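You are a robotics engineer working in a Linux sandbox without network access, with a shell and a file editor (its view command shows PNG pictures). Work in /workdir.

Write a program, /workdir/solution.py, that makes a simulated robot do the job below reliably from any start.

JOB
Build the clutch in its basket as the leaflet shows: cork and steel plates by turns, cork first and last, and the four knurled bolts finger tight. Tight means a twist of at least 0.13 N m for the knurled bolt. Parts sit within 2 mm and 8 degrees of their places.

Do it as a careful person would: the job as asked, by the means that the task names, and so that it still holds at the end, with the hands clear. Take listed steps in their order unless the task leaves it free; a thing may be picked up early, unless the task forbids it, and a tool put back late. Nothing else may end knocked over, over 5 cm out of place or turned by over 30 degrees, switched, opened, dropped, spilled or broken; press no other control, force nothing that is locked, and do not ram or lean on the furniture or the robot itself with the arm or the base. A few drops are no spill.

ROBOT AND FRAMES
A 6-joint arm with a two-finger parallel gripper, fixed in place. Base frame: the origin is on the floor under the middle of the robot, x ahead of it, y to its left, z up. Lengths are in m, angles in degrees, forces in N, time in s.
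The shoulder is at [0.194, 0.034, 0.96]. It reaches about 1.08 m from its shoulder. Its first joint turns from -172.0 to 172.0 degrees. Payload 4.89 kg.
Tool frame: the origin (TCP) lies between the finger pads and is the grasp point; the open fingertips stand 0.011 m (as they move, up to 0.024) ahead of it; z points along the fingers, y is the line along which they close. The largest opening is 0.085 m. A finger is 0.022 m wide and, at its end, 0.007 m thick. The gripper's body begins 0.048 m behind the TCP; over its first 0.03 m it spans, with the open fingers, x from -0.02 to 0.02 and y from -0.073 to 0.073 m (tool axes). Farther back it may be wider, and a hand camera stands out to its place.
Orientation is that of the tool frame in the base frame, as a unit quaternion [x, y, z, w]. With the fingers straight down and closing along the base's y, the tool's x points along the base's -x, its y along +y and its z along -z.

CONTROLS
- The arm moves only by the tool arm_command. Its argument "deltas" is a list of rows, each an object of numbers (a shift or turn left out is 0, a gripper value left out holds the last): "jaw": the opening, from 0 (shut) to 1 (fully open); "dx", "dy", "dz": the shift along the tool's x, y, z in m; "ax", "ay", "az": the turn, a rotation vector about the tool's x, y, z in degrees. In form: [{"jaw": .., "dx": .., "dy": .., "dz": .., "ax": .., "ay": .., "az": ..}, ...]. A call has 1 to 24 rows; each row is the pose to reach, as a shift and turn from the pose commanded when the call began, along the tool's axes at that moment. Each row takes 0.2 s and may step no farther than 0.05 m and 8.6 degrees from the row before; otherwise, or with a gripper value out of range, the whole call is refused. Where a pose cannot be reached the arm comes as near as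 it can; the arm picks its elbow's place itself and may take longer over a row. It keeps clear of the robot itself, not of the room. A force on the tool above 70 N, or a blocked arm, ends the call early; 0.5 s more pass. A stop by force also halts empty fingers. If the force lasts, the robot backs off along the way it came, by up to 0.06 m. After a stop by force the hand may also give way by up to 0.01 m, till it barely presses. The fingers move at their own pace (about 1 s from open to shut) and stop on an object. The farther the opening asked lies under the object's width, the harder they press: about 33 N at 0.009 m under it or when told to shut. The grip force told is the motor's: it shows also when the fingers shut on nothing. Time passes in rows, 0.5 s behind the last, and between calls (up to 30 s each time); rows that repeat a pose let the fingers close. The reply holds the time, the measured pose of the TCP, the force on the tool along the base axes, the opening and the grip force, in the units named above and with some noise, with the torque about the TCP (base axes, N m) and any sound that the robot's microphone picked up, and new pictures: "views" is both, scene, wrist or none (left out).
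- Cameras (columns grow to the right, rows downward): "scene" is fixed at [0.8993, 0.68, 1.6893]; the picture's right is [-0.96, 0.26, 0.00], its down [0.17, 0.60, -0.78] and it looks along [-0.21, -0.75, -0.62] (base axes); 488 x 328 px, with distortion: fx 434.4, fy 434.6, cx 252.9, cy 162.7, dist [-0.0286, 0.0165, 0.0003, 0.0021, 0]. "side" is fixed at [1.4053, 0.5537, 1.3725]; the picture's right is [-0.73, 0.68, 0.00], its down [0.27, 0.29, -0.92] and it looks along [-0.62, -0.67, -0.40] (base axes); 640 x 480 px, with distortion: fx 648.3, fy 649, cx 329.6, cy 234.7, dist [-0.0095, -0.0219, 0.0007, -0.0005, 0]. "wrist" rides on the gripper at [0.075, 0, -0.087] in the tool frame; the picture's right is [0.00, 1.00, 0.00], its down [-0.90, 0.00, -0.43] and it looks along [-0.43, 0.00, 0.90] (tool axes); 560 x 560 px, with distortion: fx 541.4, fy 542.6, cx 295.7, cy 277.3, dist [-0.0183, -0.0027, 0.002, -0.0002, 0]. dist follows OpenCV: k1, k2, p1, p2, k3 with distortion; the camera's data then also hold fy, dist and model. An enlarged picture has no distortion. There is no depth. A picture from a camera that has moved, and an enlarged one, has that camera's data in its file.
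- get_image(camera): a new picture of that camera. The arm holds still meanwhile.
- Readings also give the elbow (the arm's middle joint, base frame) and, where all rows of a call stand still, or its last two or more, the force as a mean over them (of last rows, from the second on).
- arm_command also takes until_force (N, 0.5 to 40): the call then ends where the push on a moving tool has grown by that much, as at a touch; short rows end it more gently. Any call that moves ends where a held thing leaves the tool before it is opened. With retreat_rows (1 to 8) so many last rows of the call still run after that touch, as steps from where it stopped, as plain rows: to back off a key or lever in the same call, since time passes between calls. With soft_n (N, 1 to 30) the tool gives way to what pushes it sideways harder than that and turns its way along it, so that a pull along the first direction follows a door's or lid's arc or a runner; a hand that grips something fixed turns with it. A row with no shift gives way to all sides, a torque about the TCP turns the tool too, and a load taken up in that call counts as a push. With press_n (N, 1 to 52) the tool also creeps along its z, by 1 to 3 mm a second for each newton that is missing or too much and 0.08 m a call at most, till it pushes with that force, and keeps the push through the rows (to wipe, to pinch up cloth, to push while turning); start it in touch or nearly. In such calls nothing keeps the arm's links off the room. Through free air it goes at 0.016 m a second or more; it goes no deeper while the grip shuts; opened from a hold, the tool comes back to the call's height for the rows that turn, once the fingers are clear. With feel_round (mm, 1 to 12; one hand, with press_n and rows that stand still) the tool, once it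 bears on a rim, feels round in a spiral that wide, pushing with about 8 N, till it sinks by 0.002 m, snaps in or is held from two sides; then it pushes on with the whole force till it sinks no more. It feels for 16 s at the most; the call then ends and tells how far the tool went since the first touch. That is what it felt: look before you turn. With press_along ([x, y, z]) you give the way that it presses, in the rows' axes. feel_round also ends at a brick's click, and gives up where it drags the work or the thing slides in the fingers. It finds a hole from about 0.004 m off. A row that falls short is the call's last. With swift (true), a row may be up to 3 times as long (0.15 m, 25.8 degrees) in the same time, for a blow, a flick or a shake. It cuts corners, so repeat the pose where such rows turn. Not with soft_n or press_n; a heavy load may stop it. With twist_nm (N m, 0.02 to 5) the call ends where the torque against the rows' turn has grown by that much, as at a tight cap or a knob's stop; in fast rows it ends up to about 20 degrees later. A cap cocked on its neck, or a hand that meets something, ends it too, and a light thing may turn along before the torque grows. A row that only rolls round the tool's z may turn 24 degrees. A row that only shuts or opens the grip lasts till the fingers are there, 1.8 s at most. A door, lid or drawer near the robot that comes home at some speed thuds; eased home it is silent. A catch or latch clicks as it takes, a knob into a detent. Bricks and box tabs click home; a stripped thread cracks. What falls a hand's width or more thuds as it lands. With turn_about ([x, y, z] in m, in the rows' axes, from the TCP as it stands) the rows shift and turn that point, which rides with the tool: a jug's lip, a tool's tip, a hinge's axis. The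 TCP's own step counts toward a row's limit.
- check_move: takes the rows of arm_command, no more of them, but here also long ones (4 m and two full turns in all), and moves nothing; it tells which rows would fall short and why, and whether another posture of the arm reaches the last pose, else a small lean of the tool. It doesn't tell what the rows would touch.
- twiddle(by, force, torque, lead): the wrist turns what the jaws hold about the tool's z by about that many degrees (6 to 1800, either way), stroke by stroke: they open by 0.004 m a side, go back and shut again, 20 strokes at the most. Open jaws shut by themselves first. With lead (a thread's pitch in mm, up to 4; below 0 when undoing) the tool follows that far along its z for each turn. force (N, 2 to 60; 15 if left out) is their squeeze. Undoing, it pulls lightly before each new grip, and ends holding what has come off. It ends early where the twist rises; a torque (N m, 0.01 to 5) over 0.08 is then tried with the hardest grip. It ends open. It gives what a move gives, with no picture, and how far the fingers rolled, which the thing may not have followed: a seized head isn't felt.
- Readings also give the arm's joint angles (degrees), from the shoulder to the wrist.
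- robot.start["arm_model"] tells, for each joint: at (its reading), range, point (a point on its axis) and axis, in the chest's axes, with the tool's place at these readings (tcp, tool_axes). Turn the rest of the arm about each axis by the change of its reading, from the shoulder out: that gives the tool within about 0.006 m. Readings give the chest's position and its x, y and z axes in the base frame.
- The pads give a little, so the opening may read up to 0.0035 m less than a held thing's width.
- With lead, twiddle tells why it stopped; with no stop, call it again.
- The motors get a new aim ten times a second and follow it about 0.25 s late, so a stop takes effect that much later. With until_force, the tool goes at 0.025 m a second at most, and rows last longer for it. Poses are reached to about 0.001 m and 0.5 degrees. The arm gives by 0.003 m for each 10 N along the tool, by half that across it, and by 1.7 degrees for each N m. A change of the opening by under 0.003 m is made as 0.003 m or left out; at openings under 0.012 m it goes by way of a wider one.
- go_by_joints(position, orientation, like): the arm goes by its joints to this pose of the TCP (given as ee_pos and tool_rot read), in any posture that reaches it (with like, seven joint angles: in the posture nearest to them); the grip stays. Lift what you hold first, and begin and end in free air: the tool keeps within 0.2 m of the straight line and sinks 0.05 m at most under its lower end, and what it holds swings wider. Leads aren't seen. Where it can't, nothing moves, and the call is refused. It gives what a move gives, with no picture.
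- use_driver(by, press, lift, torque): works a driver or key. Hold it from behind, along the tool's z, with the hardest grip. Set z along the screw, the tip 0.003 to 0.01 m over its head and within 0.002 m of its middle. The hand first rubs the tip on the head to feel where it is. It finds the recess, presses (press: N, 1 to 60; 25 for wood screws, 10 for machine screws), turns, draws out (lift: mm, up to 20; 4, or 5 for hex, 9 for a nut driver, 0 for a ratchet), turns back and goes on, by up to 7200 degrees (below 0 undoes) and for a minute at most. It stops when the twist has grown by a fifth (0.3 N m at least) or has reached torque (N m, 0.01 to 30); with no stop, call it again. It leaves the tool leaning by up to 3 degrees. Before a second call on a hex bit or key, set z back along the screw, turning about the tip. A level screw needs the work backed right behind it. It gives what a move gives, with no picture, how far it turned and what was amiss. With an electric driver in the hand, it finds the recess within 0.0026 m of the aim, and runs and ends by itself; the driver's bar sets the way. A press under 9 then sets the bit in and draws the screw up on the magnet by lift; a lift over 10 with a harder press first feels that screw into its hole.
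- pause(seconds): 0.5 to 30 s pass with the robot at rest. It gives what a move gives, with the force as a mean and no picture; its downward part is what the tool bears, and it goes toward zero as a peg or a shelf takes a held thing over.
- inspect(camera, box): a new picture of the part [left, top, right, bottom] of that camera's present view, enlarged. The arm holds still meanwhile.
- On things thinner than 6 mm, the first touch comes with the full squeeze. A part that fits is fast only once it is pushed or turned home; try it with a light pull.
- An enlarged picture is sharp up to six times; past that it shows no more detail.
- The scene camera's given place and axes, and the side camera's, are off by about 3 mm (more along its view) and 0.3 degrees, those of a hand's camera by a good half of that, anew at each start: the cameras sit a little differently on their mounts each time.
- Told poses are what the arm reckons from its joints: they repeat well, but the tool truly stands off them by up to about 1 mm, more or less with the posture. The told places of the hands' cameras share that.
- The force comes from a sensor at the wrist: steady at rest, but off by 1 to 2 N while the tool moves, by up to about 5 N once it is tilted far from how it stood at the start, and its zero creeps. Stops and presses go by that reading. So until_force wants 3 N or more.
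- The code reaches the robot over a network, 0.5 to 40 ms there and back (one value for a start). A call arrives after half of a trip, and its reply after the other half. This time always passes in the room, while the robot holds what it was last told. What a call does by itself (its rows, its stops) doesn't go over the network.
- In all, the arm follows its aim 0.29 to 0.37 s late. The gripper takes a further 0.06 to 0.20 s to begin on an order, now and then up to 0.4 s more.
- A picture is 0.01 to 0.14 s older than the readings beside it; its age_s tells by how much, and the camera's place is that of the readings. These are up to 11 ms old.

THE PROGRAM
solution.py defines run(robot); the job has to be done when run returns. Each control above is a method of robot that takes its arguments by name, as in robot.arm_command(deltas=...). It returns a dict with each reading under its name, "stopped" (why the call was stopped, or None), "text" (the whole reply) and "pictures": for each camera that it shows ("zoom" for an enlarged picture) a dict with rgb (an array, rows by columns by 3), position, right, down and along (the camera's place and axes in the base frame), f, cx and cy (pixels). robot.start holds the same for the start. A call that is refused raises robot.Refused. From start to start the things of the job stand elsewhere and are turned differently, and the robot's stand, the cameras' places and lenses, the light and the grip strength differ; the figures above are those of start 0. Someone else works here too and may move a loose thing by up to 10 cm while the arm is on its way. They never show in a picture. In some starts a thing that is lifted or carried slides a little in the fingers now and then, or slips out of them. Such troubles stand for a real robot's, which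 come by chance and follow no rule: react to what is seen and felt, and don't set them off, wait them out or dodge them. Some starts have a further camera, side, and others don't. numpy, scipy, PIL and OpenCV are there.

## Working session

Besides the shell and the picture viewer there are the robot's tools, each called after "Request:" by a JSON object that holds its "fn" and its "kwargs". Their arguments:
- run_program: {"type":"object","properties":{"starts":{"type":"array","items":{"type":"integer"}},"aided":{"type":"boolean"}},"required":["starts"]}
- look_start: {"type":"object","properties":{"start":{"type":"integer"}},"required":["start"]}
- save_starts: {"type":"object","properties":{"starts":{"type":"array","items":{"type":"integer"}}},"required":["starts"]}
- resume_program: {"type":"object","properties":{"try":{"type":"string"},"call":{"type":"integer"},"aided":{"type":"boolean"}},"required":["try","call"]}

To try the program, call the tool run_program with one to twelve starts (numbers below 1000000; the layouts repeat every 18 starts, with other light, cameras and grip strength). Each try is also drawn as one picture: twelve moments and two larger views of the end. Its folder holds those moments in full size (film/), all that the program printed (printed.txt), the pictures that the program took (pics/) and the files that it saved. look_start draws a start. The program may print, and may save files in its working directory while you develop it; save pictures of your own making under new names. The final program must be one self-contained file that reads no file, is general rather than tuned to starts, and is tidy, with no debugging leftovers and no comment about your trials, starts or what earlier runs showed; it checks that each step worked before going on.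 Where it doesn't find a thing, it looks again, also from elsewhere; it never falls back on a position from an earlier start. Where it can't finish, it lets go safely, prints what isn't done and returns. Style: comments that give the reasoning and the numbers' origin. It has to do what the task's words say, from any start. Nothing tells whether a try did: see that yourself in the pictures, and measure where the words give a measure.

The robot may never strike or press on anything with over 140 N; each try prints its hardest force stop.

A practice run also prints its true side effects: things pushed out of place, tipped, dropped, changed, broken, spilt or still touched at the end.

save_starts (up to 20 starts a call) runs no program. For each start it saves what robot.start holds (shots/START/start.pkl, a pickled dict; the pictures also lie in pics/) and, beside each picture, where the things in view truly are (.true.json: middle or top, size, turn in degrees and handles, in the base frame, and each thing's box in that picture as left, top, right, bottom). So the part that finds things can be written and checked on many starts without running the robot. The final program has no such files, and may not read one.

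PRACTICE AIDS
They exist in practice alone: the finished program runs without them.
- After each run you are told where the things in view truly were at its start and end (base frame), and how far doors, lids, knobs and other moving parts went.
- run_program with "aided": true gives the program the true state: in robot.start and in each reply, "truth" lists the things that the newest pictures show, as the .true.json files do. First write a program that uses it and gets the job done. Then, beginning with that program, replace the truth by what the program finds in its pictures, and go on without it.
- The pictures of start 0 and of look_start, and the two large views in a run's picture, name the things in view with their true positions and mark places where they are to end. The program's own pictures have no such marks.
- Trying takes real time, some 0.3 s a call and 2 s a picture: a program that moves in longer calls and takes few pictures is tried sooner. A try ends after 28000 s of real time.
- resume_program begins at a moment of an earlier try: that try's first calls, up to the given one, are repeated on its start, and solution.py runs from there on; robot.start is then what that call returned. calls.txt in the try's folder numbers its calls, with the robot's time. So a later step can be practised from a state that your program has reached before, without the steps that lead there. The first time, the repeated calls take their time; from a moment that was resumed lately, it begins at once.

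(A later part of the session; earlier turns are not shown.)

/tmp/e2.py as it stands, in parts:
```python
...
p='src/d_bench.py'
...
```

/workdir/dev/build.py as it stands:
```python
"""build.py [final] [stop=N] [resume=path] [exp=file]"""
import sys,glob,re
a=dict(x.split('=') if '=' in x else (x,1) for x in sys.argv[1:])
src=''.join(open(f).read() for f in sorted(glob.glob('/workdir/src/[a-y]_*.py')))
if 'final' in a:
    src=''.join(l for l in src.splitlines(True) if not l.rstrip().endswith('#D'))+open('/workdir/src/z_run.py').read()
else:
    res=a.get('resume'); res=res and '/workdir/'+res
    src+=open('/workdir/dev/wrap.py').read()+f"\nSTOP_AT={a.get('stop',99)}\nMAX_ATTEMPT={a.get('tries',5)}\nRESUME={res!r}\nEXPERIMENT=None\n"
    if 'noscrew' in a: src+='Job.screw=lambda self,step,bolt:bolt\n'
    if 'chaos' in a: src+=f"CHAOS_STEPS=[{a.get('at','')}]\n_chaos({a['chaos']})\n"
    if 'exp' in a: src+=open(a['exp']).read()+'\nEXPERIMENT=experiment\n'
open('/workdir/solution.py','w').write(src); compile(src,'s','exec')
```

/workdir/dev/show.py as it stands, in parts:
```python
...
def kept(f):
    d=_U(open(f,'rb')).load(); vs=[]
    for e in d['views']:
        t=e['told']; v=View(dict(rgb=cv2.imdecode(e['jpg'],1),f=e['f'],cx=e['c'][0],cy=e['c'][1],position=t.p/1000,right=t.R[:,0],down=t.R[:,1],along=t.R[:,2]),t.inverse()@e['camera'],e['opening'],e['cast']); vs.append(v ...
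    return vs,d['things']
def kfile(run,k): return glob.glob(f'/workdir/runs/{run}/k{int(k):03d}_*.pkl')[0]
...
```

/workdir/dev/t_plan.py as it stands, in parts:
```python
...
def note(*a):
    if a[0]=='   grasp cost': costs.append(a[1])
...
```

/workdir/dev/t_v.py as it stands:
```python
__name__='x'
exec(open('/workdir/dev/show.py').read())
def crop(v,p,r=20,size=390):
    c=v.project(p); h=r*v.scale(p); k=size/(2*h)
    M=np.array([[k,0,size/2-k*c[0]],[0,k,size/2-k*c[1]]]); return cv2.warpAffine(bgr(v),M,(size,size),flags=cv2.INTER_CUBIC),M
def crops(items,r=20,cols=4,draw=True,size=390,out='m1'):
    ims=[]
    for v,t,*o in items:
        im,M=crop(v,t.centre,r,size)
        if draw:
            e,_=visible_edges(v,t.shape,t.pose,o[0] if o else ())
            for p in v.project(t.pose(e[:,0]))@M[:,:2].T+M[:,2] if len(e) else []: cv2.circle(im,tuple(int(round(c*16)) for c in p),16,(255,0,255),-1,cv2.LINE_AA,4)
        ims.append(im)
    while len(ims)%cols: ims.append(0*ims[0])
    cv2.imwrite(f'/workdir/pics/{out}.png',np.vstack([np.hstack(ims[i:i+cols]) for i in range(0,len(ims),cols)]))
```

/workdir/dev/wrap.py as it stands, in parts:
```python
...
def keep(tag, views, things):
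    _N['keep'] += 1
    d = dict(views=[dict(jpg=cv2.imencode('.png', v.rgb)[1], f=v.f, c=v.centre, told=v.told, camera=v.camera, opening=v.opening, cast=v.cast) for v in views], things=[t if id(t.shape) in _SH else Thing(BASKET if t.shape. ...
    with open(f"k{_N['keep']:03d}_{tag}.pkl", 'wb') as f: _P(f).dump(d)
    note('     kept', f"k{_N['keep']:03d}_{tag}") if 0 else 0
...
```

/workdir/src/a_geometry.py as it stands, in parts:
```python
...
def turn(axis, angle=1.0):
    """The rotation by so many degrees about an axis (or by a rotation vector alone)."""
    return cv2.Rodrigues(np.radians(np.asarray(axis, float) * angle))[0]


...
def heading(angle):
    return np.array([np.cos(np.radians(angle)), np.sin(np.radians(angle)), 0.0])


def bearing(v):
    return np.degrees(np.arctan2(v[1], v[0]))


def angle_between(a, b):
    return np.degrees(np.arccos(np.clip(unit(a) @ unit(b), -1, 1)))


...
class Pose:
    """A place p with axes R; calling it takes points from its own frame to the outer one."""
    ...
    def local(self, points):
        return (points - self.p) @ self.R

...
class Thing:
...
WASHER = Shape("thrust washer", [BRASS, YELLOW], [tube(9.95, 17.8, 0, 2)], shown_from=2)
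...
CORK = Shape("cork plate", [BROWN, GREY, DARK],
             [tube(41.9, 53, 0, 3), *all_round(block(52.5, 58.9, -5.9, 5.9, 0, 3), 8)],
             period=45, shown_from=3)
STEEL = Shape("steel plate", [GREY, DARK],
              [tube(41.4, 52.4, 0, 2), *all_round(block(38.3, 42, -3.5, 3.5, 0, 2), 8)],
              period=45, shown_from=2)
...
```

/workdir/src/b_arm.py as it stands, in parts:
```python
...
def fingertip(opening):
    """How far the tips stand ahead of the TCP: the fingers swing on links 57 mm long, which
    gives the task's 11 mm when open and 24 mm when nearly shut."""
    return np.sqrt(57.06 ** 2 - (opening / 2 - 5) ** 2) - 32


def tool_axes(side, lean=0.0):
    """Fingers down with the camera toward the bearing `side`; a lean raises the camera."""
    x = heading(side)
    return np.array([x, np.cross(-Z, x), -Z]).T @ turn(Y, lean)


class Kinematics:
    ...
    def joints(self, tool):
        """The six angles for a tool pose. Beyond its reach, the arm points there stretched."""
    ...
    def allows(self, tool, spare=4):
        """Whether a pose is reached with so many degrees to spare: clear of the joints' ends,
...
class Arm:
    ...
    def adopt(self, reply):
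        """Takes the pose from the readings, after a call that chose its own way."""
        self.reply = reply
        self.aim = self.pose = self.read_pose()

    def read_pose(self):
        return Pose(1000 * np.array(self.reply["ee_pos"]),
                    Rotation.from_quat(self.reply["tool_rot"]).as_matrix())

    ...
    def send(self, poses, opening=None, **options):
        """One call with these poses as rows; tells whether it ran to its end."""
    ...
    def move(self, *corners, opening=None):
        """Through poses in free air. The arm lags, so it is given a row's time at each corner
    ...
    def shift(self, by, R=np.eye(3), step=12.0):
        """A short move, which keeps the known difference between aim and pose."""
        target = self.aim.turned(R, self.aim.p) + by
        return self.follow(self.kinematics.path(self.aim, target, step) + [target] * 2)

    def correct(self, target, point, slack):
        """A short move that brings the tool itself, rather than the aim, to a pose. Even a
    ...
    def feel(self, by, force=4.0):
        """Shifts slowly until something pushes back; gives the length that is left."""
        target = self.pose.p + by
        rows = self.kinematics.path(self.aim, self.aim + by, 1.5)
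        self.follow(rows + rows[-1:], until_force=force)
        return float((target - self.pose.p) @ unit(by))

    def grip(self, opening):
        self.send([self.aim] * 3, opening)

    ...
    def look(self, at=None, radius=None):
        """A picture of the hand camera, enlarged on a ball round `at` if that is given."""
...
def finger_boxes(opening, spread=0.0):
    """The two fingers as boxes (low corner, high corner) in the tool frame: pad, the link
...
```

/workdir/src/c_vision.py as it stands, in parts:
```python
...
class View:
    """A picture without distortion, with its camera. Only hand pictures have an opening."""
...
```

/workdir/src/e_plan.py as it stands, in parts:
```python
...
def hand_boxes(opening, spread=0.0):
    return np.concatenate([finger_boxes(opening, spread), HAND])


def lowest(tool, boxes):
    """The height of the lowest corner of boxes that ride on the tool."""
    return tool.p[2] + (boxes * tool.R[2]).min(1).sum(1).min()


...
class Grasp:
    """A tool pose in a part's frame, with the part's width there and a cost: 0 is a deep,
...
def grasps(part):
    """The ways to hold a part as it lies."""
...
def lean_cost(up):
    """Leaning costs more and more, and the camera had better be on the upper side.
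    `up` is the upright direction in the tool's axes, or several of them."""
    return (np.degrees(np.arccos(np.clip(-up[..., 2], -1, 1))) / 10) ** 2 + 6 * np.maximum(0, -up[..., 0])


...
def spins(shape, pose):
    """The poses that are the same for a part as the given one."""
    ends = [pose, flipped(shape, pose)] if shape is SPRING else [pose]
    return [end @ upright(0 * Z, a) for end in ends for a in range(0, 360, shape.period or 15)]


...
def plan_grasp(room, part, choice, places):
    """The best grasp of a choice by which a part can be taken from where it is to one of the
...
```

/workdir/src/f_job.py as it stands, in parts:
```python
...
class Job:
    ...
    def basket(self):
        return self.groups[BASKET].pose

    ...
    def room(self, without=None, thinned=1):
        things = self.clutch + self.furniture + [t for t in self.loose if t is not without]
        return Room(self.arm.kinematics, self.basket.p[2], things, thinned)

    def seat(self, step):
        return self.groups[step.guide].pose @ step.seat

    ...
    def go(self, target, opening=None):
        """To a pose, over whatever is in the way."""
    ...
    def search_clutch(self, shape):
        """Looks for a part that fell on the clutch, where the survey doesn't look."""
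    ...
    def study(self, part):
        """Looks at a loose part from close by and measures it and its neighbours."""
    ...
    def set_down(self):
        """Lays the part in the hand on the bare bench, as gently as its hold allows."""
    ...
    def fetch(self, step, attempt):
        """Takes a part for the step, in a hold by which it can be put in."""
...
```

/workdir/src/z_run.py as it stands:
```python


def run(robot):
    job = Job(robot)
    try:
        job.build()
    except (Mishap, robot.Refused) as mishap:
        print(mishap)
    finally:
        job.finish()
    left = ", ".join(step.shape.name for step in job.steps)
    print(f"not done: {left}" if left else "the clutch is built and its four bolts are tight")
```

```bash
cd /workdir && cut -c1-150 runs/033_start24/log.txt; ls runs/033_start24/*_x.pkl
```

```text
[  58    27]   fallen thrust washer 0.94 [-22.4 -17.6  34.1] tilt 2
[  62    50]   study thrust washer 0.94 [ 556.  -528.9  774.2] [-0.3  0.2  0.5] tilt 0.0
[  62    51]    grasp cost 16.1 of 720
[  66    61] touch open 41.0 [-0.3, -0.1, 0.2] tip 33.45 grip 0.0
[  67    62] back 0.0 open 41.0 [-0.1, 0.3, -0.2] tip 33.45 grip 0.0
[  68    63]   grip 37.5 open 37.8 [0.3, 0.2, 0.5] tip 33.33 grip 0.2
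[  70    66]   grip 34.4 open 34.3 [1.3, -0.1, 4.3] tip 34.72 grip 0.2
[  72    69]   lifted open 33.9 [0.0, 0.1, -0.6] tip 36.67 grip 0.0
[  75    75]   grip 31 open 31.6 [-0.4, 1.0, 4.5] tip 34.94 grip 1.3
[  82    87]   study thrust washer 0.94 [ 556.3 -528.7  773.6] [ 0.3  0.2 -0.6] tilt 1.1
[  82    88]    grasp cost 19.0 of 720
[  86    97] touch open 41.0 [0.0, -0.2, 0.3] tip 33.35 grip 0.1
[  87    98] back 0.6 open 41.0 [0.1, -0.7, -0.2] tip 33.35 grip 0.0
[  88    99]   grip 37.5 open 37.8 [0.5, 0.1, -0.2] tip 33.23 grip 0.1
[  90   102]   grip 34.4 open 35.5 [0.1, -0.3, 0.0] tip 33.25 grip 1.3
[  92   105]   lifted open 34.7 [0.3, 0.2, -0.9] tip 36.96 grip 0.0
[  95   111]   grip 31 open 28.9 [-0.1, -0.1, 5.2] tip 35.19 grip 1.1
[ 102   124]   study thrust washer 0.95 [ 556.4 -527.9  774.3] [0.1 0.8 0.7] tilt 1.8
[ 102   125]    grasp cost 15.9 of 720
[ 106   134] touch open 40.6 [-0.3, -0.4, 0.2] tip 33.7 grip 0.2
[ 107   135] back -1.0 open 40.6 [-0.5, -1.0, 2.3] tip 33.6 grip 0.2
[ 108   138]   grip 37.5 open 37.8 [-0.5, -0.4, 3.0] tip 33.63 grip 0.1
[ 110   142]   grip 34.4 open 34.7 [-1.2, 0.9, 6.0] tip 34.16 grip 1.3
[ 112   145]   lifted open 33.9 [0.0, 0.0, -0.4] tip 34.87 grip 0.0
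[ 115   151]   grip 31 open 32.0 [0.1, 0.6, 6.6] tip 34.88 grip 1.4
[ 118   156] END steps left 19 clock 182.2 cpu 26 MB 214
runs/033_start24/k006_x.pkl
runs/033_start24/k007_x.pkl
runs/033_start24/k008_x.pkl
runs/033_start24/k009_x.pkl
runs/033_start24/k011_x.pkl
runs/033_start24/k012_x.pkl
runs/033_start24/k013_x.pkl
runs/033_start24/k014_x.pkl
runs/033_start24/k016_x.pkl
runs/033_start24/k017_x.pkl
runs/033_start24/k018_x.pkl
runs/033_start24/k019_x.pkl
```

```bash
cd /workdir && python3 - <<'EOF'
import glob,re
for f in sorted(glob.glob('/workdir/runs/*/log.txt')):
    L=open(f).read().splitlines()
    step=''
    for i,l in enumerate(L):
        if '== step' in l: step=l[13:40]
        if ('STOPPED' in l and 'held thing' in l) or 'slipped out' in l:
            print(f[14:25],step,'|',L[i-1][:60],'|',l[13:60],'|',L[i+1][13:75])
            print('      ',[x[13:100] for x in L[i:i+60] if '  study' in x][:1],[x[13:100] for x in L[max(0,i-12):i] if '  study' in x][-1:])
EOF
```

```text
027_start17 == step 3 steel plate k16 c | [ 119   311]   gripped 14.4 of 14.1 short 0.0 [-0.4, -0.5, 0 |   STOPPED arm_command stopped in row 4: the hel |   SHORT [-324.28188693 -106.60457317   11.22911646] [-43.22157
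       ['  study steel plate 0.95 [ 272.5 -485.4  758.2] [ 0.7  0.  -0. ] tilt 0.2'] ['  study steel plate 0.95 [ 270.1 -487.3  758.1] [ 0.6  0.  -0.5] tilt 0.2']
027_start17 == step 7 steel plate k40 c | [ 248   620]   gripped 14.4 of 14.1 short 0.0 [-0.2, -0.7, 0 |   STOPPED arm_command stopped in row 8: the hel |   SHORT [-33.49691339  -1.73770205  11.98068726] [-43.2120517 
       ['  study steel plate 0.96 [ 426.5 -362.6  752.2] [0.5 0.2 0.4] tilt 13.6'] ['  study steel plate 0.94 [ 385.5 -391.4  757.9] [0.5 0.2 0. ] tilt 0.2']
027_start5/ == step 15 bolt k83 clock 6 | [ 453  1281]   gripped 17.5 of 18.0 short 0.0 [-0.8, 1.5, -1 |   STOPPED arm_command stopped in row 4: the hel |   SHORT [-1.09078621  0.28110141  0.15471008] [-88.88179021  7
       [] ['  study bolt 0.85 [  74.3 -746.6  748.2] [ 0.1  0.5 -0.2] tilt 89.9']
027_start5/ == step 15 bolt k83 clock 6 | [ 454  1283]   SHORT [-1.09078621  0.28110141  0.15471008] [ | MISHAP a part slipped out of the fingers k 87 |   SHORT [   0.2           1.7        -125.17751033] None None
       [] ['  study bolt 0.85 [  74.3 -746.6  748.2] [ 0.1  0.5 -0.2] tilt 89.9']
027_start6/ == step 13 spring k74 clock | [ 401  1114]   gripped 16.4 of 16.1 short 0.0 [0.1, 0.9, 0.7 |   STOPPED arm_command stopped in row 11: the he |   SHORT [ 42.08981624 112.79216491 -18.20377405] [-57.67718727
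       ['  study spring 0.61 [ 652.3 -302.5  756. ] [-0.  -0.1 -0.3] tilt 86.2'] ['  study spring 0.95 [741.6 -18.5 751.3] [-0.7 -1.3 -3.7] tilt 0.2']
029_start29 == step 4 cork plate k25 cl | [ 182   523]   gripped 18.3 of 18.5 short 0.0 [0.5, 0.3, 0.3 |   STOPPED arm_command stopped in row 5: the hel |   SHORT [104.24491325 253.75861894  -4.6457322 ] [-51.68392705
       ['  study cork plate 0.74 [ 656.6 -344.7  758.3] [-0.5 -0.   0.6] tilt 0.2'] ['  study cork plate 0.78 [ 661.2 -136.9  757.9] [ 0.3 -0.1  1. ] tilt 0.2']
031_start27 == step 10 thrust button k5 | [ 313   876]   gripped 16.8 of 17.0 short 0.0 [-0.7, -0.8, 0 |   STOPPED arm_command stopped in row 5: the hel |   SHORT [95.72033521 40.27724724  0.46529298] [-47.43256696  3
       ['  study thrust button 0.68 [ 783.4 -281.1  747.5] [ 4.5  1.2 -1.7] tilt 68.1'] ['  study thrust button 0.61 [ 728.2 -329.7  750.3] [ 0.8  1.9 -0.8] tilt 0.5']
031_start29 == step 5 steel plate k26 c | [ 163   463]   gripped 14.5 of 14.1 short 0.0 [0.1, -0.1, 0. |   STOPPED arm_command stopped in row 4: the hel |   SHORT [-191.06531064    1.48661601   -5.26804404] [-63.02872
       ['  study steel plate 0.95 [ 293.7 -463.   757.5] [ 0.3 -0.  -0.2] tilt 0.1'] ['  study steel plate 0.95 [ 297.2 -460.5  757.8] [ 0.3 -0.3  0.3] tilt 0.2']
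```

```bash
cd /workdir && cat > /tmp/t4.py <<'EOF'
exec(open('/workdir/dev/t_v.py').read())
it=[]
for k in 6,7,11,12,13,17:
    v,t=kept(kfile('033_start24',k)); it.append((v[0],t[0]))
crops(it,r=28,cols=3,draw=False,size=520)
EOF
python3 /tmp/t4.py
```

```text
(no output)
```

View /workdir/pics/m1.png

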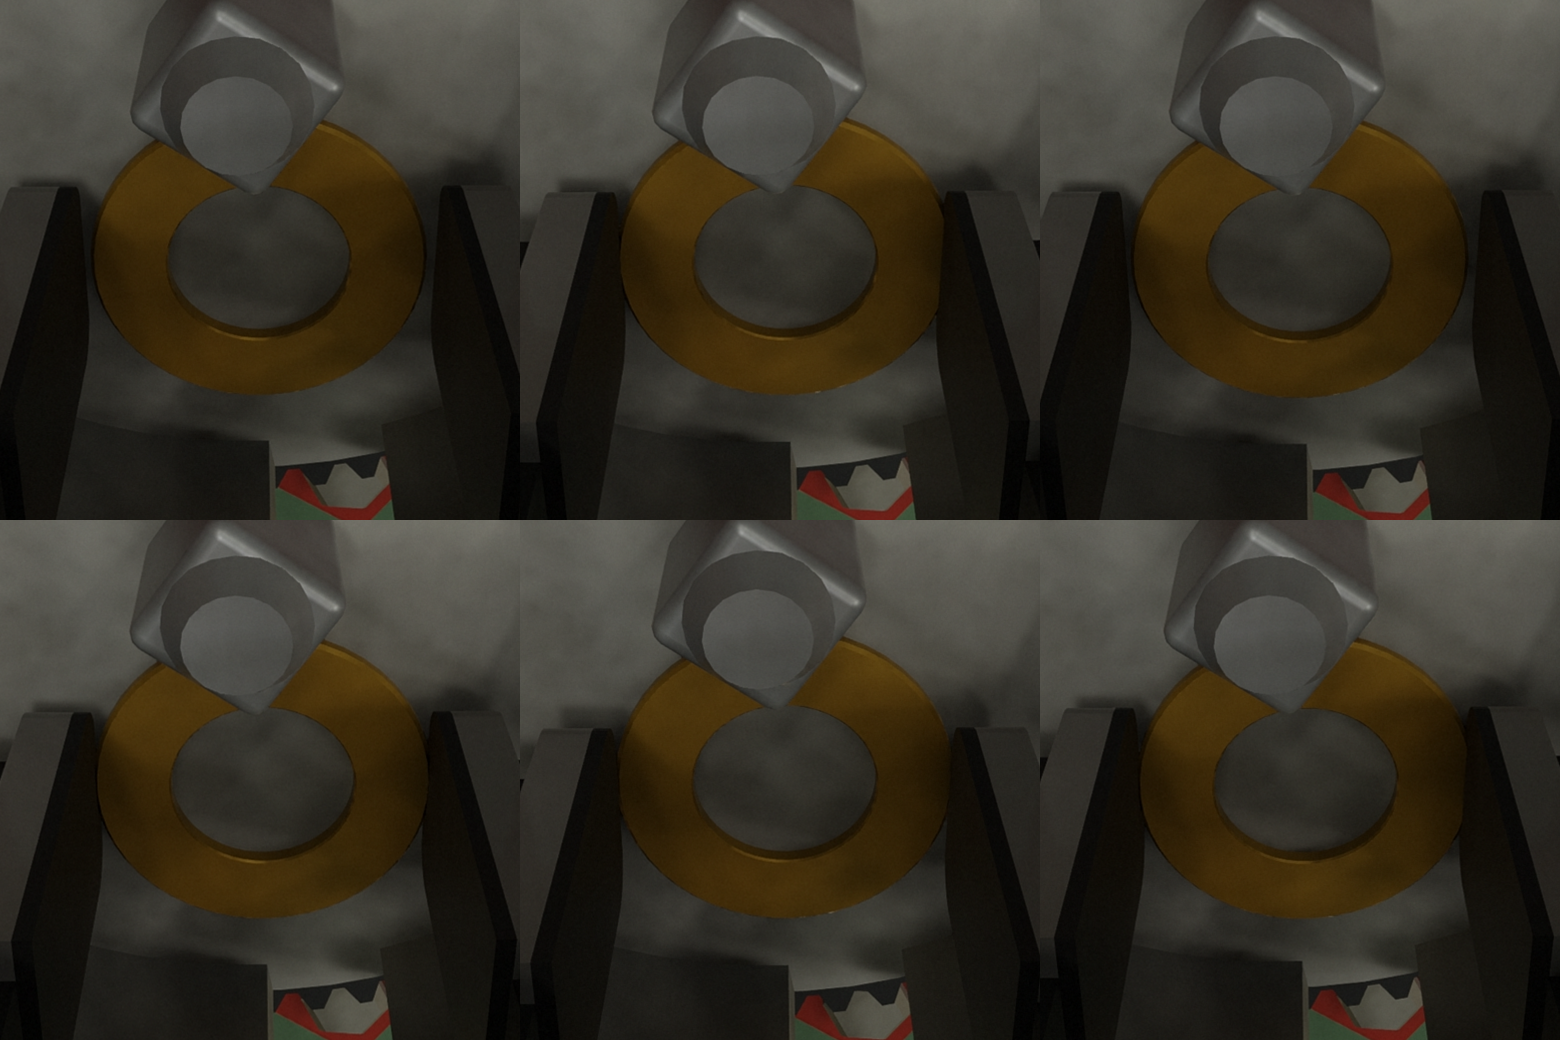

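```bash
cd /workdir && cat > dev/x_washer.py <<'EOF'
def experiment(job):
    arm=job.arm
    job.search_clutch(WASHER); part=job.loose[-1]
    for back in (-4,-8,-13):
        job.study(part)
        grasp,spread=plan_grasp(job.room(part),part,grasps(part),spins(WASHER,job.seat(job.steps[0])+4*Z))
        tool=part.pose@grasp.tool
        job.go(tool+15*Z,grasp.width+3); arm.look(part.centre,30)
        arm.correct(part.pose@grasp.tool+6*Z,Z*fingertip(grasp.width),1.5)
        left=arm.feel(-16*Z)
        tip=lambda: job.basket.local(arm.read_pose()(Z*fingertip(arm.opening)))[2].round(2)
        st=lambda *a: note(*a,'open',round(arm.opening,1),arm.reply['contact_force'],'tip',tip(),'grip',arm.reply['grasp_force'])
        st('touch')
        def raw(dz,w=None):
            arm.reply=arm.robot.arm_command(deltas=[dict(dz=dz/1000,**({} if w is None else dict(jaw=w/85)))]*3)
        raw(-back); st('back',back)
        for w in 33,28:
            raw(0,w); st('  grip',w)
            keep('x',[View(arm.robot.get_image(camera='wrist')['pictures']['wrist'],arm.mount,arm.opening,arm.cast)],[part])
            if arm.opening<33: break
        raw(back-6); st('  lifted'); arm.adopt(arm.reply)
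        keep('x',[arm.look(part.centre,30)],[part]); arm.shift(-5*Z)
        arm.grip(44); arm.shift(30*Z)
EOF
python3 dev/build.py resume=runs/031_start24/cp0054.pkl exp=dev/x_washer.py
```

```text
(no output)
```

Request:
{"fn": "resume_program", "kwargs": {"try": "031_start24", "call": 54}}

```text
start 24: the program ran to its end; ended at 185 s after 57 calls; force stops 0; side effects: none; picture: runs/034_start24/film.png
truly, at the start (base frame, m): thrust washer middle [0.672, -0.542, 0.759], turned -135.0 degrees; clutch hub middle [0.414, -0.407, 0.764], turned 35.0 degrees; pressure plate middle [0.315, -0.683, 0.764], turned 112.0 degrees; cork plate middle [0.66, -0.207, 0.759], turned -135.0 degrees; steel plate middle [0.313, -0.554, 0.759], turned -135.0 degrees; cork plate middle [0.554, -0.313, 0.759], turned -135.0 degrees; steel plate middle [0.207, -0.66, 0.759], turned -135.0 degrees; cork plate middle [0.762, -0.309, 0.759], turned -135.0 degrees; steel plate middle [0.415, -0.655, 0.759], turned -135.0 degrees; cork plate middle [0.656, -0.415, 0.759], turned -135.0 degrees; thrust button middle [0.641, -0.668, 0.75], turned -59.0 degrees; clutch spring middle [0.742, -0.018, 0.752], turned 119.0 degrees; clutch spring middle [0.683, -0.071, 0.752], turned -134.0 degrees; clutch spring middle [0.807, -0.414, 0.752], turned -81.0 degrees; clutch spring middle [0.866, -0.15, 0.752], turned 20.0 degrees; knurled bolt middle [0.093, -0.649, 0.749], turned 168.0 degrees
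truly, at the end (base frame, m): thrust washer middle [0.557, -0.529, 0.775], turned -149.0 degrees; clutch hub middle [0.414, -0.407, 0.764], turned 35.0 degrees; pressure plate middle [0.315, -0.683, 0.764], turned 112.0 degrees; cork plate middle [0.66, -0.207, 0.759], turned -135.0 degrees; steel plate middle [0.313, -0.554, 0.759], turned -135.0 degrees; cork plate middle [0.554, -0.313, 0.759], turned -135.0 degrees; steel plate middle [0.207, -0.66, 0.759], turned -135.0 degrees; cork plate middle [0.762, -0.309, 0.759], turned -135.0 degrees; steel plate middle [0.415, -0.655, 0.759], turned -135.0 degrees; cork plate middle [0.656, -0.415, 0.759], turned -135.0 degrees; thrust button middle [0.641, -0.668, 0.75], turned -59.0 degrees; clutch spring middle [0.742, -0.018, 0.752], turned 119.0 degrees; clutch spring middle [0.683, -0.071, 0.752], turned -134.0 degrees; clutch spring middle [0.807, -0.414, 0.752], turned -81.0 degrees; clutch spring middle [0.866, -0.15, 0.752], turned 20.0 degrees; knurled bolt middle [0.093, -0.649, 0.749], turned 168.0 degrees
steps left 19
```

```bash
cd /workdir && cut -c1-150 runs/034_start24/log.txt; ls runs/031_start22/cp*; grep "== step" runs/031_start22/log.txt | head -5
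```

```text
[  58    26]   fallen thrust washer 0.93 [-22.3 -17.6  34. ] tilt 2
[  62    42]   study thrust washer 0.94 [ 556.  -528.7  774.1] [-0.3  0.4  0.4] tilt 1.2
[  62    43]    grasp cost 16.5 of 720
[  66    50] touch open 38.6 [-0.9, -0.1, 0.1] tip 33.33 grip 0.0
[  67    51] back -4 open 39.4 [-2.0, 1.4, 8.0] tip 33.33 grip 0.3
[  68    53]   STOPPED arm_command stopped in row 3: the held thing left the tool; the commanded pose is now the measured one
[  68    53]   grip 33 open 33.1 [-0.4, -0.9, 2.0] tip 34.99 grip 0.1
[  70    57]   grip 28 open 28.1 [-0.6, 0.6, 4.8] tip 35.03 grip 0.6
[  72    59]   lifted open 28.1 [0.2, -0.2, -0.7] tip 42.93 grip 0.1
[  80    68]   study thrust washer 0.95 [ 557.3 -525.7  774. ] [ 1.4  3.  -0.1] tilt 1.4
[  80    68]    grasp cost 16.7 of 720
[  85    78] touch open 38.2 [-0.1, -0.7, -0.6] tip 33.28 grip 0.4
[  86    79] back -8 open 39.4 [-2.5, 2.1, 15.4] tip 33.23 grip 2.3
[  87    82]   STOPPED arm_command stopped in row 3: the held thing left the tool; the commanded pose is now the measured one
[  87    82]   grip 33 open 28.9 [0.0, -1.0, 2.8] tip 35.4 grip 0.1
[  89    85]   lifted open 32.8 [-0.3, -0.3, -0.8] tip 47.66 grip 0.0
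[  97    93]   study thrust washer 0.94 [ 557.1 -526.5  773.7] [-0.3 -0.8 -0.3] tilt 1.2
[  97    94]    grasp cost 18.3 of 720
[ 101    99] touch open 38.6 [0.1, -0.2, 0.3] tip 33.63 grip 0.1
[ 102   103] back -13 open 37.4 [-5.1, 4.6, 28.8] tip 34.48 grip 7.3
[ 103   106]   grip 33 open 37.1 [-2.6, 4.9, 27.4] tip 34.24 grip 6.5
[ 105   109]   STOPPED arm_command stopped in row 2: the held thing left the tool; the commanded pose is now the measured one
[ 105   109]   grip 28 open 24.2 [-1.6, 0.8, 5.6] tip 35.35 grip 0.2
[ 107   111]   lifted open 28.1 [-0.4, 0.1, -0.2] tip 52.23 grip 0.1
[ 111   116] END steps left 19 clock 185.2 cpu 27 MB 213
runs/031_start22/cp0041.pkl
runs/031_start22/cp0063.pkl
runs/031_start22/cp0086.pkl
runs/031_start22/cp0108.pkl
runs/031_start22/cp0130.pkl
runs/031_start22/cp0152.pkl
runs/031_start22/cp0174.pkl
runs/031_start22/cp0196.pkl
runs/031_start22/cp0218.pkl
runs/031_start22/cp0240.pkl
runs/031_start22/cp0263.pkl
runs/031_start22/cp0269.pkl
runs/031_start22/cp0322.pkl
[  41   118] == step 0 thrust washer k1 clock 51
[  63   191] == step 1 hub k6 clock 97
[  86   252] == step 2 cork plate k11 clock 132
[ 108   309] == step 3 steel plate k16 clock 162
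[ 130   366] == step 4 cork plate k21 clock 192
```

```bash
cd /workdir && cat > dev/x_flat.py <<'EOF'
def experiment(job):
    arm=job.arm
    for shape,step in (CORK,job.steps[0]),(STEEL,job.steps[1]):
        job.fetch(step,0); job.set_down(); part=job.loose[-1]
        for back,w in (0.5,0),(0.0,1),(-1.5,0):
            job.study(part)
            grasp,spread=plan_grasp(job.room(part),part,grasps(part),spins(shape,job.seat(step)+step.drop*Z))
            tool=part.pose@grasp.tool
            job.go(tool+15*Z,grasp.width+5); arm.look(part.centre,70)
            arm.correct(part.pose@grasp.tool+6*Z,Z*fingertip(grasp.width),1.5)
            left=arm.feel(-16*Z)
            tip=lambda: job.basket.local(arm.read_pose()(Z*fingertip(arm.opening)))[2].round(2)
            st=lambda *a: note(*a,'open',round(arm.opening,1),arm.reply['contact_force'],'tip',tip(),'grip',arm.reply['grasp_force'])
            st(shape.name,'touch',grasp.width,angle_between(tool.axis,-Z))
            arm.send([arm.aim+back*Z]*2); st('back',back)
            arm.grip(w and grasp.width-1.5); st('  grip',w)
            keep('x',[arm.look(arm.pose(Z*24),30)],[Thing(WASHER,Pose(arm.pose(Z*24)))])
            arm.shift(8*Z); st('  lifted')
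            keep('x',[arm.look(arm.pose(Z*24),30)],[Thing(WASHER,Pose(arm.pose(Z*24)))]); arm.shift(-6*Z)
            arm.grip(grasp.width+8); arm.shift(30*Z)
EOF
python3 dev/build.py resume=runs/031_start22/cp0086.pkl exp=dev/x_flat.py
```

```text
(no output)
```

Request:
{"fn": "resume_program", "kwargs": {"try": "031_start22", "call": 86}}

```text
start 22: the program ran to its end; ended at 311 s after 126 calls; force stops 0; side effects: none; picture: runs/035_start22/film.png
truly, at the start (base frame, m): thrust washer middle [0.611, 0.459, 0.759], turned -39.0 degrees; clutch hub middle [0.441, 0.234, 0.764], turned -38.0 degrees; pressure plate middle [0.786, 0.146, 0.766], turned 26.0 degrees; cork plate middle [0.246, 0.473, 0.759], turned -47.0 degrees; steel plate middle [0.579, 0.125, 0.759], turned -42.0 degrees; cork plate middle [0.349, 0.363, 0.759], turned -47.0 degrees; steel plate middle [0.691, 0.024, 0.759], turned -42.0 degrees; cork plate middle [0.352, 0.571, 0.759], turned -47.0 degrees; steel plate middle [0.675, 0.232, 0.759], turned -42.0 degrees; cork plate middle [0.454, 0.461, 0.759], turned -47.0 degrees; thrust button middle [0.863, 0.253, 0.75], turned -108.0 degrees; clutch spring middle [0.318, 0.74, 0.752], turned -11.0 degrees; clutch spring middle [0.113, 0.603, 0.752], turned -1.0 degrees; clutch spring middle [0.243, 0.65, 0.76], turned -171.0 degrees; clutch spring middle [0.192, 0.4, 0.752], turned -178.0 degrees; knurled bolt middle [0.73, -0.093, 0.749], turned -149.0 degrees
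truly, at the end (base frame, m): thrust washer middle [0.562, 0.35, 0.775], turned -39.0 degrees; clutch hub middle [0.562, 0.35, 0.8], turned -44.0 degrees; pressure plate middle [0.786, 0.146, 0.766], turned 26.0 degrees; cork plate middle [0.246, 0.473, 0.759], turned -47.0 degrees; steel plate middle [0.579, 0.125, 0.759], turned -42.0 degrees; cork plate middle [0.349, 0.363, 0.759], turned -47.0 degrees; steel plate middle [0.164, 0.746, 0.741], turned 45.0 degrees; cork plate middle [0.456, 0.719, 0.741], turned -45.0 degrees; steel plate middle [0.675, 0.232, 0.759], turned -42.0 degrees; cork plate middle [0.454, 0.461, 0.759], turned -47.0 degrees; thrust button middle [0.863, 0.253, 0.75], turned -108.0 degrees; clutch spring middle [0.318, 0.74, 0.752], turned -11.0 degrees; clutch spring middle [0.113, 0.603, 0.752], turned -1.0 degrees; clutch spring middle [0.243, 0.65, 0.76], turned -171.0 degrees; clutch spring middle [0.192, 0.4, 0.752], turned -178.0 degrees; knurled bolt middle [0.73, -0.093, 0.749], turned -149.0 degrees
steps left 17
```

```bash
cd /workdir && cut -c1-150 runs/035_start22/log.txt
```

```text
[  90   145]   study cork plate 0.8 [351.7 571.8 757.6] [-0.5 -0.6  0.5] tilt 0.1
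[  90   145]    grasp cost 1.5 of 304
[  92   148]   hover 0.85 [ 0.01 -0.23  0.04] lean 0 spread 4.5
[  95   153]   gripped 18.3 of 18.5 short 0.0 [0.3, -0.7, 0.0] 39.2
[  98   169]   set down cork plate 0 4 [457. 720. 743.] short 2.4
[ 104   178]   study cork plate 0.89 [456.9 720.  739.9] [ 0.2 -0.2 -2.4] tilt 0.3
[ 104   178]    grasp cost 20.2 of 304
[ 108   184] cork plate touch 18.5 0.26171207475410047 open 23.7 [0.3, -1.0, 0.7] tip -0.77 grip 0.1
[ 109   185] back 0.5 open 23.7 [0.5, -1.1, 0.4] tip -0.77 grip 0.3
[ 110   189]   grip 0 open 18.3 [0.3, -0.9, 1.1] tip -0.83 grip 38.5
[ 112   192]   lifted open 18.3 [0.0, -1.0, -0.8] tip 7.37 grip 38.5
[ 120   202]   study cork plate 0.89 [456.5 719.8 739.7] [-0.4 -0.2 -0.2] tilt 0.3
[ 120   202]    grasp cost 20.7 of 304
[ 124   209] cork plate touch 18.5 0.2721661509853785 open 23.1 [-0.1, -0.4, 0.4] tip -0.61 grip 0.1
[ 125   210] back 0.0 open 23.1 [0.1, -0.5, -0.3] tip -0.61 grip 0.4
[ 126   213]   grip 1 open 18.3 [-0.2, -0.7, 0.2] tip -0.63 grip 16.9
[ 128   216]   lifted open 18.3 [0.1, -0.5, -0.4] tip 7.17 grip 17.1
[ 136   228]   study cork plate 0.89 [456.1 720.  739.7] [-0.4  0.2  0.1] tilt 0.2
[ 136   228]    grasp cost 20.6 of 304
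[ 140   236] cork plate touch 18.5 0.16061428762699223 open 23.1 [-0.1, -0.7, 0.3] tip -0.5 grip 0.0
[ 141   237] back -1.5 open 23.1 [-0.8, -1.4, 3.9] tip -0.6 grip 0.4
[ 142   241]   grip 0 open 18.3 [0.2, -1.9, 4.0] tip -0.63 grip 38.7
[ 144   245]   lifted open 18.3 [0.2, -0.5, -0.7] tip 5.37 grip 38.3
[ 153   262]   study steel plate 0.93 [691.4  25.7 756.8] [-0.3 -0.1 -0.3] tilt 0.2
[ 153   262]    grasp cost 5.9 of 272
[ 155   267]   hover 0.85 [-0.71 -0.1   0.07] lean 0 spread 4.5
[ 158   274]   gripped 14.4 of 14.1 short 0.0 [-0.4, -0.4, 1.2] 39.2
[ 162   303]   set down steel plate 0 4 [168. 737. 743.] short 2.4
[ 168   313]   study steel plate 0.94 [169.9 738.8 739.3] [ 1.7  1.5 -2.6] tilt 0.1
[ 168   313]    grasp cost 20.2 of 272
[ 172   319] steel plate touch 14.1 0.08889105722902885 open 19.2 [-0.2, -0.4, 1.3] tip -0.71 grip 0.0
[ 173   320] back 0.5 open 19.2 [-0.2, -0.6, 0.7] tip -0.71 grip 0.2
[ 174   324]   grip 0 open 0.0 [-0.1, -1.1, 3.7] tip 1.03 grip 28.7
[ 176   325]   STOPPED arm_command stopped in row 3: the held thing left the tool; the commanded pose is now the measured one
[ 176   325]   SHORT [-0.84467809 -0.52855586 -0.40795825] [ 72.22477268  53.54112303  66.75625769 120.30629861  89.86255267  72.3894002 ] stopped in 
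[ 176   325]   lifted open 0.0 [-0.1, -0.5, 0.1] tip 7.83 grip 28.3
[ 184   335]   study steel plate 0.9 [170.  739.3 739.8] [0.2 0.5 0.5] tilt 0.4
[ 184   335]    grasp cost 17.7 of 272
[ 188   343] steel plate touch 14.1 0.421946045110211 open 19.2 [-0.1, -0.5, 1.1] tip -0.29 grip 0.1
[ 189   344] back 0.0 open 19.2 [-0.4, -0.7, 0.8] tip -0.29 grip 0.0
[ 190   346]   grip 1 open 12.3 [-0.3, -1.3, 4.0] tip 0.73 grip 0.2
[ 192   348]   lifted open 12.3 [-0.2, -0.8, 0.0] tip 6.83 grip 0.2
[ 200   358]   study steel plate 0.98 [170.6 739.5 739.5] [ 0.5  0.2 -0.4] tilt 0.3
[ 200   358]    grasp cost 20.0 of 272
[ 204   365] steel plate touch 14.1 0.2782424517507238 open 19.2 [-0.2, -0.4, 1.0] tip -0.6 grip 0.1
[ 205   365] back -1.5 open 19.2 [-0.1, -0.1, 3.2] tip -0.7 grip 0.0
[ 206   368]   grip 0 open 0.0 [-0.1, -0.9, 7.4] tip 1.03 grip 28.5
[ 208   370]   STOPPED arm_command stopped in row 3: the held thing left the tool; the commanded pose is now the measured one
[ 208   370]   SHORT [-0.89243855 -0.71385173 -1.80074534] [ 74.11867164  51.60566255  70.73276019 122.24474606  89.71849071  29.40027136] stopped in 
[ 208   370]   lifted open 0.0 [0.2, -0.6, 0.6] tip 5.73 grip 27.5
[ 212   377] END steps left 17 clock 311.2 cpu 6 MB 176
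```

```bash
cd /workdir && cat > dev/x_flat.py <<'EOF'
def experiment(job):
    arm=job.arm; shape,step=STEEL,job.steps[1]
    job.fetch(step,0); job.set_down(); part=job.loose[-1]
    tip=lambda: round(lowest(arm.read_pose(),finger_boxes(arm.opening)[[0,3]])-job.basket.p[2],2)
    st=lambda *a: note(*a,'open',round(arm.opening,1),arm.reply['contact_force'],'tip',tip(),'grip',arm.reply['grasp_force'])
    home=bearing(arm.kinematics.base-part.centre)
    for mode in 'inner','slant30','slant50':
        job.study(part)
        a=part.pose.yaw+45*round((home+90-part.pose.yaw)/45)
        if mode=='inner':
            tool=Pose(part.centre+Z*fingertip(58),tool_axes(a+22.5-90)); w0,w1=58,76
        else:
            R=tool_axes(a-90,float(mode[5:])); w0,w1=19,0
            tool=Pose(part.centre+45.35*heading(a)-R[:,2]*fingertip(14),R)
            corner=min((tool([x,0,fingertip(14)]) for x in (-11,11)),key=lambda p:p[2]); tool=tool+(part.centre+45.35*heading(a)-corner)
        job.go(tool+20*Z,w0); arm.look(part.centre,70)
        arm.correct(tool+6*Z,Z*fingertip(w0),1.5)
        arm.feel(-16*Z); st(mode,'touch')
        arm.grip(w1); st('  grip')
        keep('x',[arm.look(arm.pose(Z*24),60)],[Thing(WASHER,Pose(arm.pose(Z*24)))])
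        arm.shift(15*Z); st('  lifted')
        keep('x',[arm.look(arm.pose(Z*24),60)],[Thing(WASHER,Pose(arm.pose(Z*24)))]); arm.shift(-12*Z)
        arm.grip(w0); arm.shift(30*Z)
    spot=part.centre*[1,1,0]+job.basket.p[2]*Z
    for axis,ang in (X,0),(Y,20),(Y,45),(X,20),(X,35):
        R=tool_axes(home)@turn(axis,ang); tool=Pose(spot-R[:,2]*fingertip(10),R); tool=tool+Z*(spot[2]-lowest(tool,finger_boxes(10)[[0,3]]))
        job.go(tool+25*Z,10); arm.shift(-20*Z); arm.feel(-12*Z); st('shape',axis,ang, 'all', round(lowest(arm.read_pose(),hand_boxes(arm.opening))-spot[2],2)); arm.shift(25*Z)
EOF
python3 dev/build.py resume=runs/031_start22/cp0086.pkl exp=dev/x_flat.py
```

```text
(no output)
```

Request:
{"fn": "resume_program", "kwargs": {"try": "031_start22", "call": 86}}

```text
start 22: the program ran to its end; ended at 184 s after 35 calls; force stops 0; side effects: none; picture: runs/036_start22/film.png
truly, at the start (base frame, m): thrust washer middle [0.611, 0.459, 0.759], turned -39.0 degrees; clutch hub middle [0.441, 0.234, 0.764], turned -38.0 degrees; pressure plate middle [0.786, 0.146, 0.766], turned 26.0 degrees; cork plate middle [0.246, 0.473, 0.759], turned -47.0 degrees; steel plate middle [0.579, 0.125, 0.759], turned -42.0 degrees; cork plate middle [0.349, 0.363, 0.759], turned -47.0 degrees; steel plate middle [0.691, 0.024, 0.759], turned -42.0 degrees; cork plate middle [0.352, 0.571, 0.759], turned -47.0 degrees; steel plate middle [0.675, 0.232, 0.759], turned -42.0 degrees; cork plate middle [0.454, 0.461, 0.759], turned -47.0 degrees; thrust button middle [0.863, 0.253, 0.75], turned -108.0 degrees; clutch spring middle [0.318, 0.74, 0.752], turned -11.0 degrees; clutch spring middle [0.113, 0.603, 0.752], turned -1.0 degrees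; clutch spring middle [0.243, 0.65, 0.76], turned -171.0 degrees; clutch spring middle [0.192, 0.4, 0.752], turned -178.0 degrees; knurled bolt middle [0.73, -0.093, 0.749], turned -149.0 degrees
truly, at the end (base frame, m): clutch hub middle [0.562, 0.35, 0.8], turned -44.0 degrees; pressure plate middle [0.786, 0.146, 0.766], turned 26.0 degrees; cork plate middle [0.246, 0.473, 0.759], turned -47.0 degrees; steel plate middle [0.579, 0.125, 0.759], turned -42.0 degrees; cork plate middle [0.349, 0.363, 0.759], turned -47.0 degrees; steel plate middle [0.535, 0.628, 0.741], turned 0.0 degrees; cork plate middle [0.352, 0.571, 0.759], turned -47.0 degrees; steel plate middle [0.675, 0.232, 0.759], turned -42.0 degrees; cork plate middle [0.454, 0.461, 0.759], turned -47.0 degrees; thrust button middle [0.863, 0.253, 0.75], turned -108.0 degrees; clutch spring middle [0.318, 0.74, 0.752], turned -11.0 degrees; clutch spring middle [0.113, 0.603, 0.752], turned -1.0 degrees; clutch spring middle [0.243, 0.65, 0.76], turned -171.0 degrees; clutch spring middle [0.192, 0.4, 0.752], turned -178.0 degrees; knurled bolt middle [0.73, -0.093, 0.749], turned -149.0 degrees; knurled bolt middle [0.842, -0.042, 0.749], turned 80.0 degrees
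look(part.centre,70)
    ~~~~~~^^^^^^^^^^^^^^
  File "solution.py", line 1563, in go
    raise Mishap("no clear way")
<run_path>.Mishap: no clear way

steps left 17
```

```bash
cd /workdir && cut -c1-150 runs/036_start22/log.txt; ls runs/036_start22/*_x.pkl
```

```text
[  90     6]   study steel plate 0.9 [691.3  25.9 757.5] [-0.3  0.   0.4] tilt 0.7
[  90     6]    grasp cost 6.0 of 272
[  92     9]   hover 0.84 [-0.42 -0.27 -0.03] lean 1 spread 4.5
[  95    17]   gripped 14.4 of 14.1 short 0.0 [-0.1, -0.8, -0.5] 38.9
[  99    41]   set down steel plate 0 4 [533. 627. 743.] short 2.4
[ 105    51]   study steel plate 0.86 [534.8 628.2 739.7] [ 1.8  1.4 -2.2] tilt 0.2
[ 110    60] inner touch open 58.5 [0.3, -0.3, 0.4] tip -0.1 grip 0.1
[ 111    62]   grip open 76.5 [0.1, -0.6, 0.2] tip 5.17 grip 0.1
[ 113    64]   lifted open 76.5 [0.3, -0.8, -0.6] tip 19.77 grip 0.0
[ 121    73]   study steel plate 0.92 [535.  628.2 739.4] [ 0.2  0.  -0.3] tilt 0.5
[ 121    74] Traceback (most recent call last):
  File "solution.py", line 2062, in run
    try: EXPERIMENT(job) if EXPERIMENT else _build(job, attempt)
         ~~~~~~~~~~^^^^^
  File "solution.py", line 2100, in experiment
    job.go(tool+20*Z,w0); arm.look(part.centre,70)
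    ~~~~~~^^^^^^^^^^^^^^
  File "solution.py", line 1563, in go
    raise Mishap("no clear way")
<run_path>.Mishap: no clear way

[ 121    74] END steps left 17 clock 184.2 cpu 4 MB 173
runs/036_start22/k015_x.pkl
runs/036_start22/k016_x.pkl
```

```bash
cd /workdir && python3 - <<'EOF'
s=open('dev/x_flat.py').read()
s=s.replace("fingertip(58),tool_axes(a+22.5-90)); w0,w1=58,76","fingertip(62),tool_axes(a+22.5-90)); w0,w1=62,71")
s=s.replace("        arm.grip(w1); st('  grip')","        if mode=='inner': arm.send([arm.aim+-2.5*Z]*2,65.3); st('  pre'); arm.send([arm.aim+-1*Z]*2)\n        arm.grip(w1); st('  grip')")
s=s.replace("job.go(tool+20*Z,w0)","note(arm.kinematics.joints(tool),arm.kinematics.allows(tool)); arm.move(tool+120*Z,tool+20*Z,opening=w0)")
s=s.replace("job.go(tool+25*Z,10)","arm.move(tool+60*Z,tool+25*Z,opening=10)")
s=s.replace("R=tool_axes(a-90,float(mode[5:]))","R=tool_axes(a-90,-float(mode[5:])) if 0 else tool_axes(a-90,float(mode[5:]))")
open('dev/x_flat.py','w').write(s)
EOF
python3 dev/build.py resume=runs/031_start22/cp0086.pkl exp=dev/x_flat.py
```

```text
(no output)
```

Request:
{"fn": "resume_program", "kwargs": {"try": "031_start22", "call": 86}}

```text
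start 22: the program ran to its end; ended at 202 s after 48 calls; force stops 0; side effects: none; picture: runs/037_start22/film.png
truly, at the start (base frame, m): thrust washer middle [0.611, 0.459, 0.759], turned -39.0 degrees; clutch hub middle [0.441, 0.234, 0.764], turned -38.0 degrees; pressure plate middle [0.786, 0.146, 0.766], turned 26.0 degrees; cork plate middle [0.246, 0.473, 0.759], turned -47.0 degrees; steel plate middle [0.579, 0.125, 0.759], turned -42.0 degrees; cork plate middle [0.349, 0.363, 0.759], turned -47.0 degrees; steel plate middle [0.691, 0.024, 0.759], turned -42.0 degrees; cork plate middle [0.352, 0.571, 0.759], turned -47.0 degrees; steel plate middle [0.675, 0.232, 0.759], turned -42.0 degrees; cork plate middle [0.454, 0.461, 0.759], turned -47.0 degrees; thrust button middle [0.863, 0.253, 0.75], turned -108.0 degrees; clutch spring middle [0.318, 0.74, 0.752], turned -11.0 degrees; clutch spring middle [0.113, 0.603, 0.752], turned -1.0 degrees; clutch spring middle [0.243, 0.65, 0.76], turned -171.0 degrees; clutch spring middle [0.192, 0.4, 0.752], turned -178.0 degrees; knurled bolt middle [0.73, -0.093, 0.749], turned -149.0 degrees
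truly, at the end (base frame, m): clutch hub middle [0.562, 0.35, 0.8], turned -44.0 degrees; pressure plate middle [0.786, 0.146, 0.766], turned 26.0 degrees; cork plate middle [0.246, 0.473, 0.759], turned -47.0 degrees; steel plate middle [0.579, 0.125, 0.759], turned -42.0 degrees; cork plate middle [0.349, 0.363, 0.759], turned -47.0 degrees; steel plate middle [0.537, 0.625, 0.741], turned 0.0 degrees; cork plate middle [0.352, 0.571, 0.759], turned -47.0 degrees; steel plate middle [0.675, 0.232, 0.759], turned -42.0 degrees; cork plate middle [0.454, 0.461, 0.759], turned -47.0 degrees; thrust button middle [0.863, 0.253, 0.75], turned -108.0 degrees; clutch spring middle [0.318, 0.74, 0.752], turned -11.0 degrees; clutch spring middle [0.113, 0.603, 0.752], turned -1.0 degrees; clutch spring middle [0.243, 0.65, 0.76], turned -171.0 degrees; clutch spring middle [0.192, 0.4, 0.752], turned -178.0 degrees; knurled bolt middle [0.73, -0.093, 0.749], turned -149.0 degrees; knurled bolt middle [0.842, -0.042, 0.749], turned 80.0 degrees
  self.go(tool, OPEN)
    ~~~~~~~^^^^^^^^^^^^
  File "solution.py", line 1563, in go
    raise Mishap("no clear way")
<run_path>.Mishap: no clear way

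steps left 17
```

```bash
cd /workdir && cut -c1-150 runs/037_start22/log.txt; ls runs/037_start22/*_x.pkl
```

```text
[  90     5]   study steel plate 0.9 [691.3  25.8 757.5] [-0.3  0.   0.5] tilt 0.8
[  90     5]    grasp cost 6.0 of 272
[  92     8]   hover 0.85 [-0.38 -0.14 -0.05] lean 1 spread 4.5
[  95    17]   gripped 14.4 of 14.1 short 0.0 [0.3, -0.4, -0.6] 39.0
[  99    39]   set down steel plate 0 4 [533. 627. 743.] short 2.5
[ 105    49]   study steel plate 0.95 [534.1 627.1 739.6] [ 1.1  0.3 -2.4] tilt 0.3
[ 105    49] [ 43.09615679  53.9031261   68.45909088 122.36221698  90.         -24.42006524] True
[ 110    59] inner touch open 62.4 [0.2, 0.0, 0.1] tip -0.26 grip 0.1
[ 111    60]   pre open 65.1 [-0.2, -1.6, 4.6] tip -0.38 grip 0.2
[ 113    64]   grip open 71.1 [-0.1, -1.3, 0.8] tip 1.59 grip 0.7
[ 115    67]   lifted open 71.1 [-0.1, -0.6, -0.2] tip 14.09 grip 0.0
[ 123    79]   study steel plate 0.83 [537.5 626.2 739.4] [ 3.4 -0.9 -0.1] tilt 0.4
[ 123    79] [40.28633481 79.51460604 12.11440987 61.71429204 92.37287222 -4.11582544] False
[ 124    82]   SHORT [-47.71404257  54.59139159  74.79010018] [40.28633481 79.46556591  9.29247644 58.84331848 92.37287222 -4.11582544] None
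[ 127    88] slant30 touch open 19.5 [0.7, -0.6, 0.0] tip -0.25 grip 0.0
[ 128    91]   grip open 14.1 [0.1, -0.4, -0.4] tip -0.49 grip 38.9
[ 130    94]   lifted open 14.1 [0.4, -0.9, -1.5] tip 14.61 grip 38.4
[ 134   102] Traceback (most recent call last):
  File "solution.py", line 2062, in run
    try: EXPERIMENT(job) if EXPERIMENT else _build(job, attempt)
         ~~~~~~~~~~^^^^^
  File "solution.py", line 2092, in experiment
    job.study(part)
    ~~~~~~~~~^^^^^^
  File "solution.py", line 1669, in study
    views = self.close_views(part.centre, radius)
  File "solution.py", line 1660, in close_views
    self.go(tool, OPEN)
    ~~~~~~~^^^^^^^^^^^^
  File "solution.py", line 1563, in go
    raise Mishap("no clear way")
<run_path>.Mishap: no clear way

[ 134   102] END steps left 17 clock 202.2 cpu 4 MB 174
runs/037_start22/k015_x.pkl
runs/037_start22/k016_x.pkl
runs/037_start22/k018_x.pkl
runs/037_start22/k019_x.pkl
```

```bash
cd /workdir && cat > dev/x_corner.py <<'EOF'
def experiment(job):
    arm=job.arm
    if len(job.steps)==19:
        job.search_clutch(WASHER); shape=WASHER; r,w=0,35.6
    else:
        shape,step=STEEL,job.steps[1]; job.fetch(step,0); job.set_down(); r,w=45.35,14.1
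    part=job.loose[-1]
    tip=lambda: round(lowest(arm.read_pose(),finger_boxes(arm.opening)[[0,3]])-job.basket.p[2],2)
    st=lambda *a: note(*a,'open',round(arm.opening,1),arm.reply['contact_force'],'tip',tip(),'grip',arm.reply['grasp_force'])
    for slant,inset in (25,1.5),(15,2),(8,3),(35,0.5):
        job.study(part); room=job.room(part); opts=[]
        for a,sg,s in itertools.product(range(0,360,shape.period or 10),(1,-1),(slant,-slant)):
            c=heading(a); pt=turn(c,s)@-Z*np.sign(part.pose.axis[2]); side=np.cross(c,pt); side=side*np.sign(-side@part.pose.R[2])
            g=Grasp(r*c+Z*(1-np.sign(part.pose.axis[2]))-side*(11-inset),sg*c,pt,0,w,0); tool=part.pose@g.tool
            gap=room.gap(tool+5*Z,hand_boxes(w,2.5),4)
            if gap>1 and arm.kinematics.allows(tool+100*Z): opts.append((lean_cost(tool.R[2])-gap,tool))
        if not opts: note('none',slant); continue
        tool=min(opts,key=first)[1]
        job.go(tool+25*Z,w+5); arm.look(part.centre,70)
        arm.correct(tool+6*Z,Z*fingertip(w),1.5)
        left=arm.feel(-16*Z); st(slant,'touch',round(left,1))
        arm.grip(0); st('  grip')
        arm.shift(40*Z); st('  lifted')
        arm.move(arm.aim+30*Z,arm.aim+30*Z+60*X,arm.aim+30*Z,arm.aim); st('  shaken')
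        keep('x',[arm.look(arm.pose(Z*24),60)],[Thing(WASHER,Pose(arm.pose(Z*24)))]); arm.shift(-36*Z)
        arm.grip(w+6); arm.shift(40*Z)
EOF
python3 dev/build.py resume=runs/031_start24/cp0054.pkl exp=dev/x_corner.py
```

```text
(no output)
```

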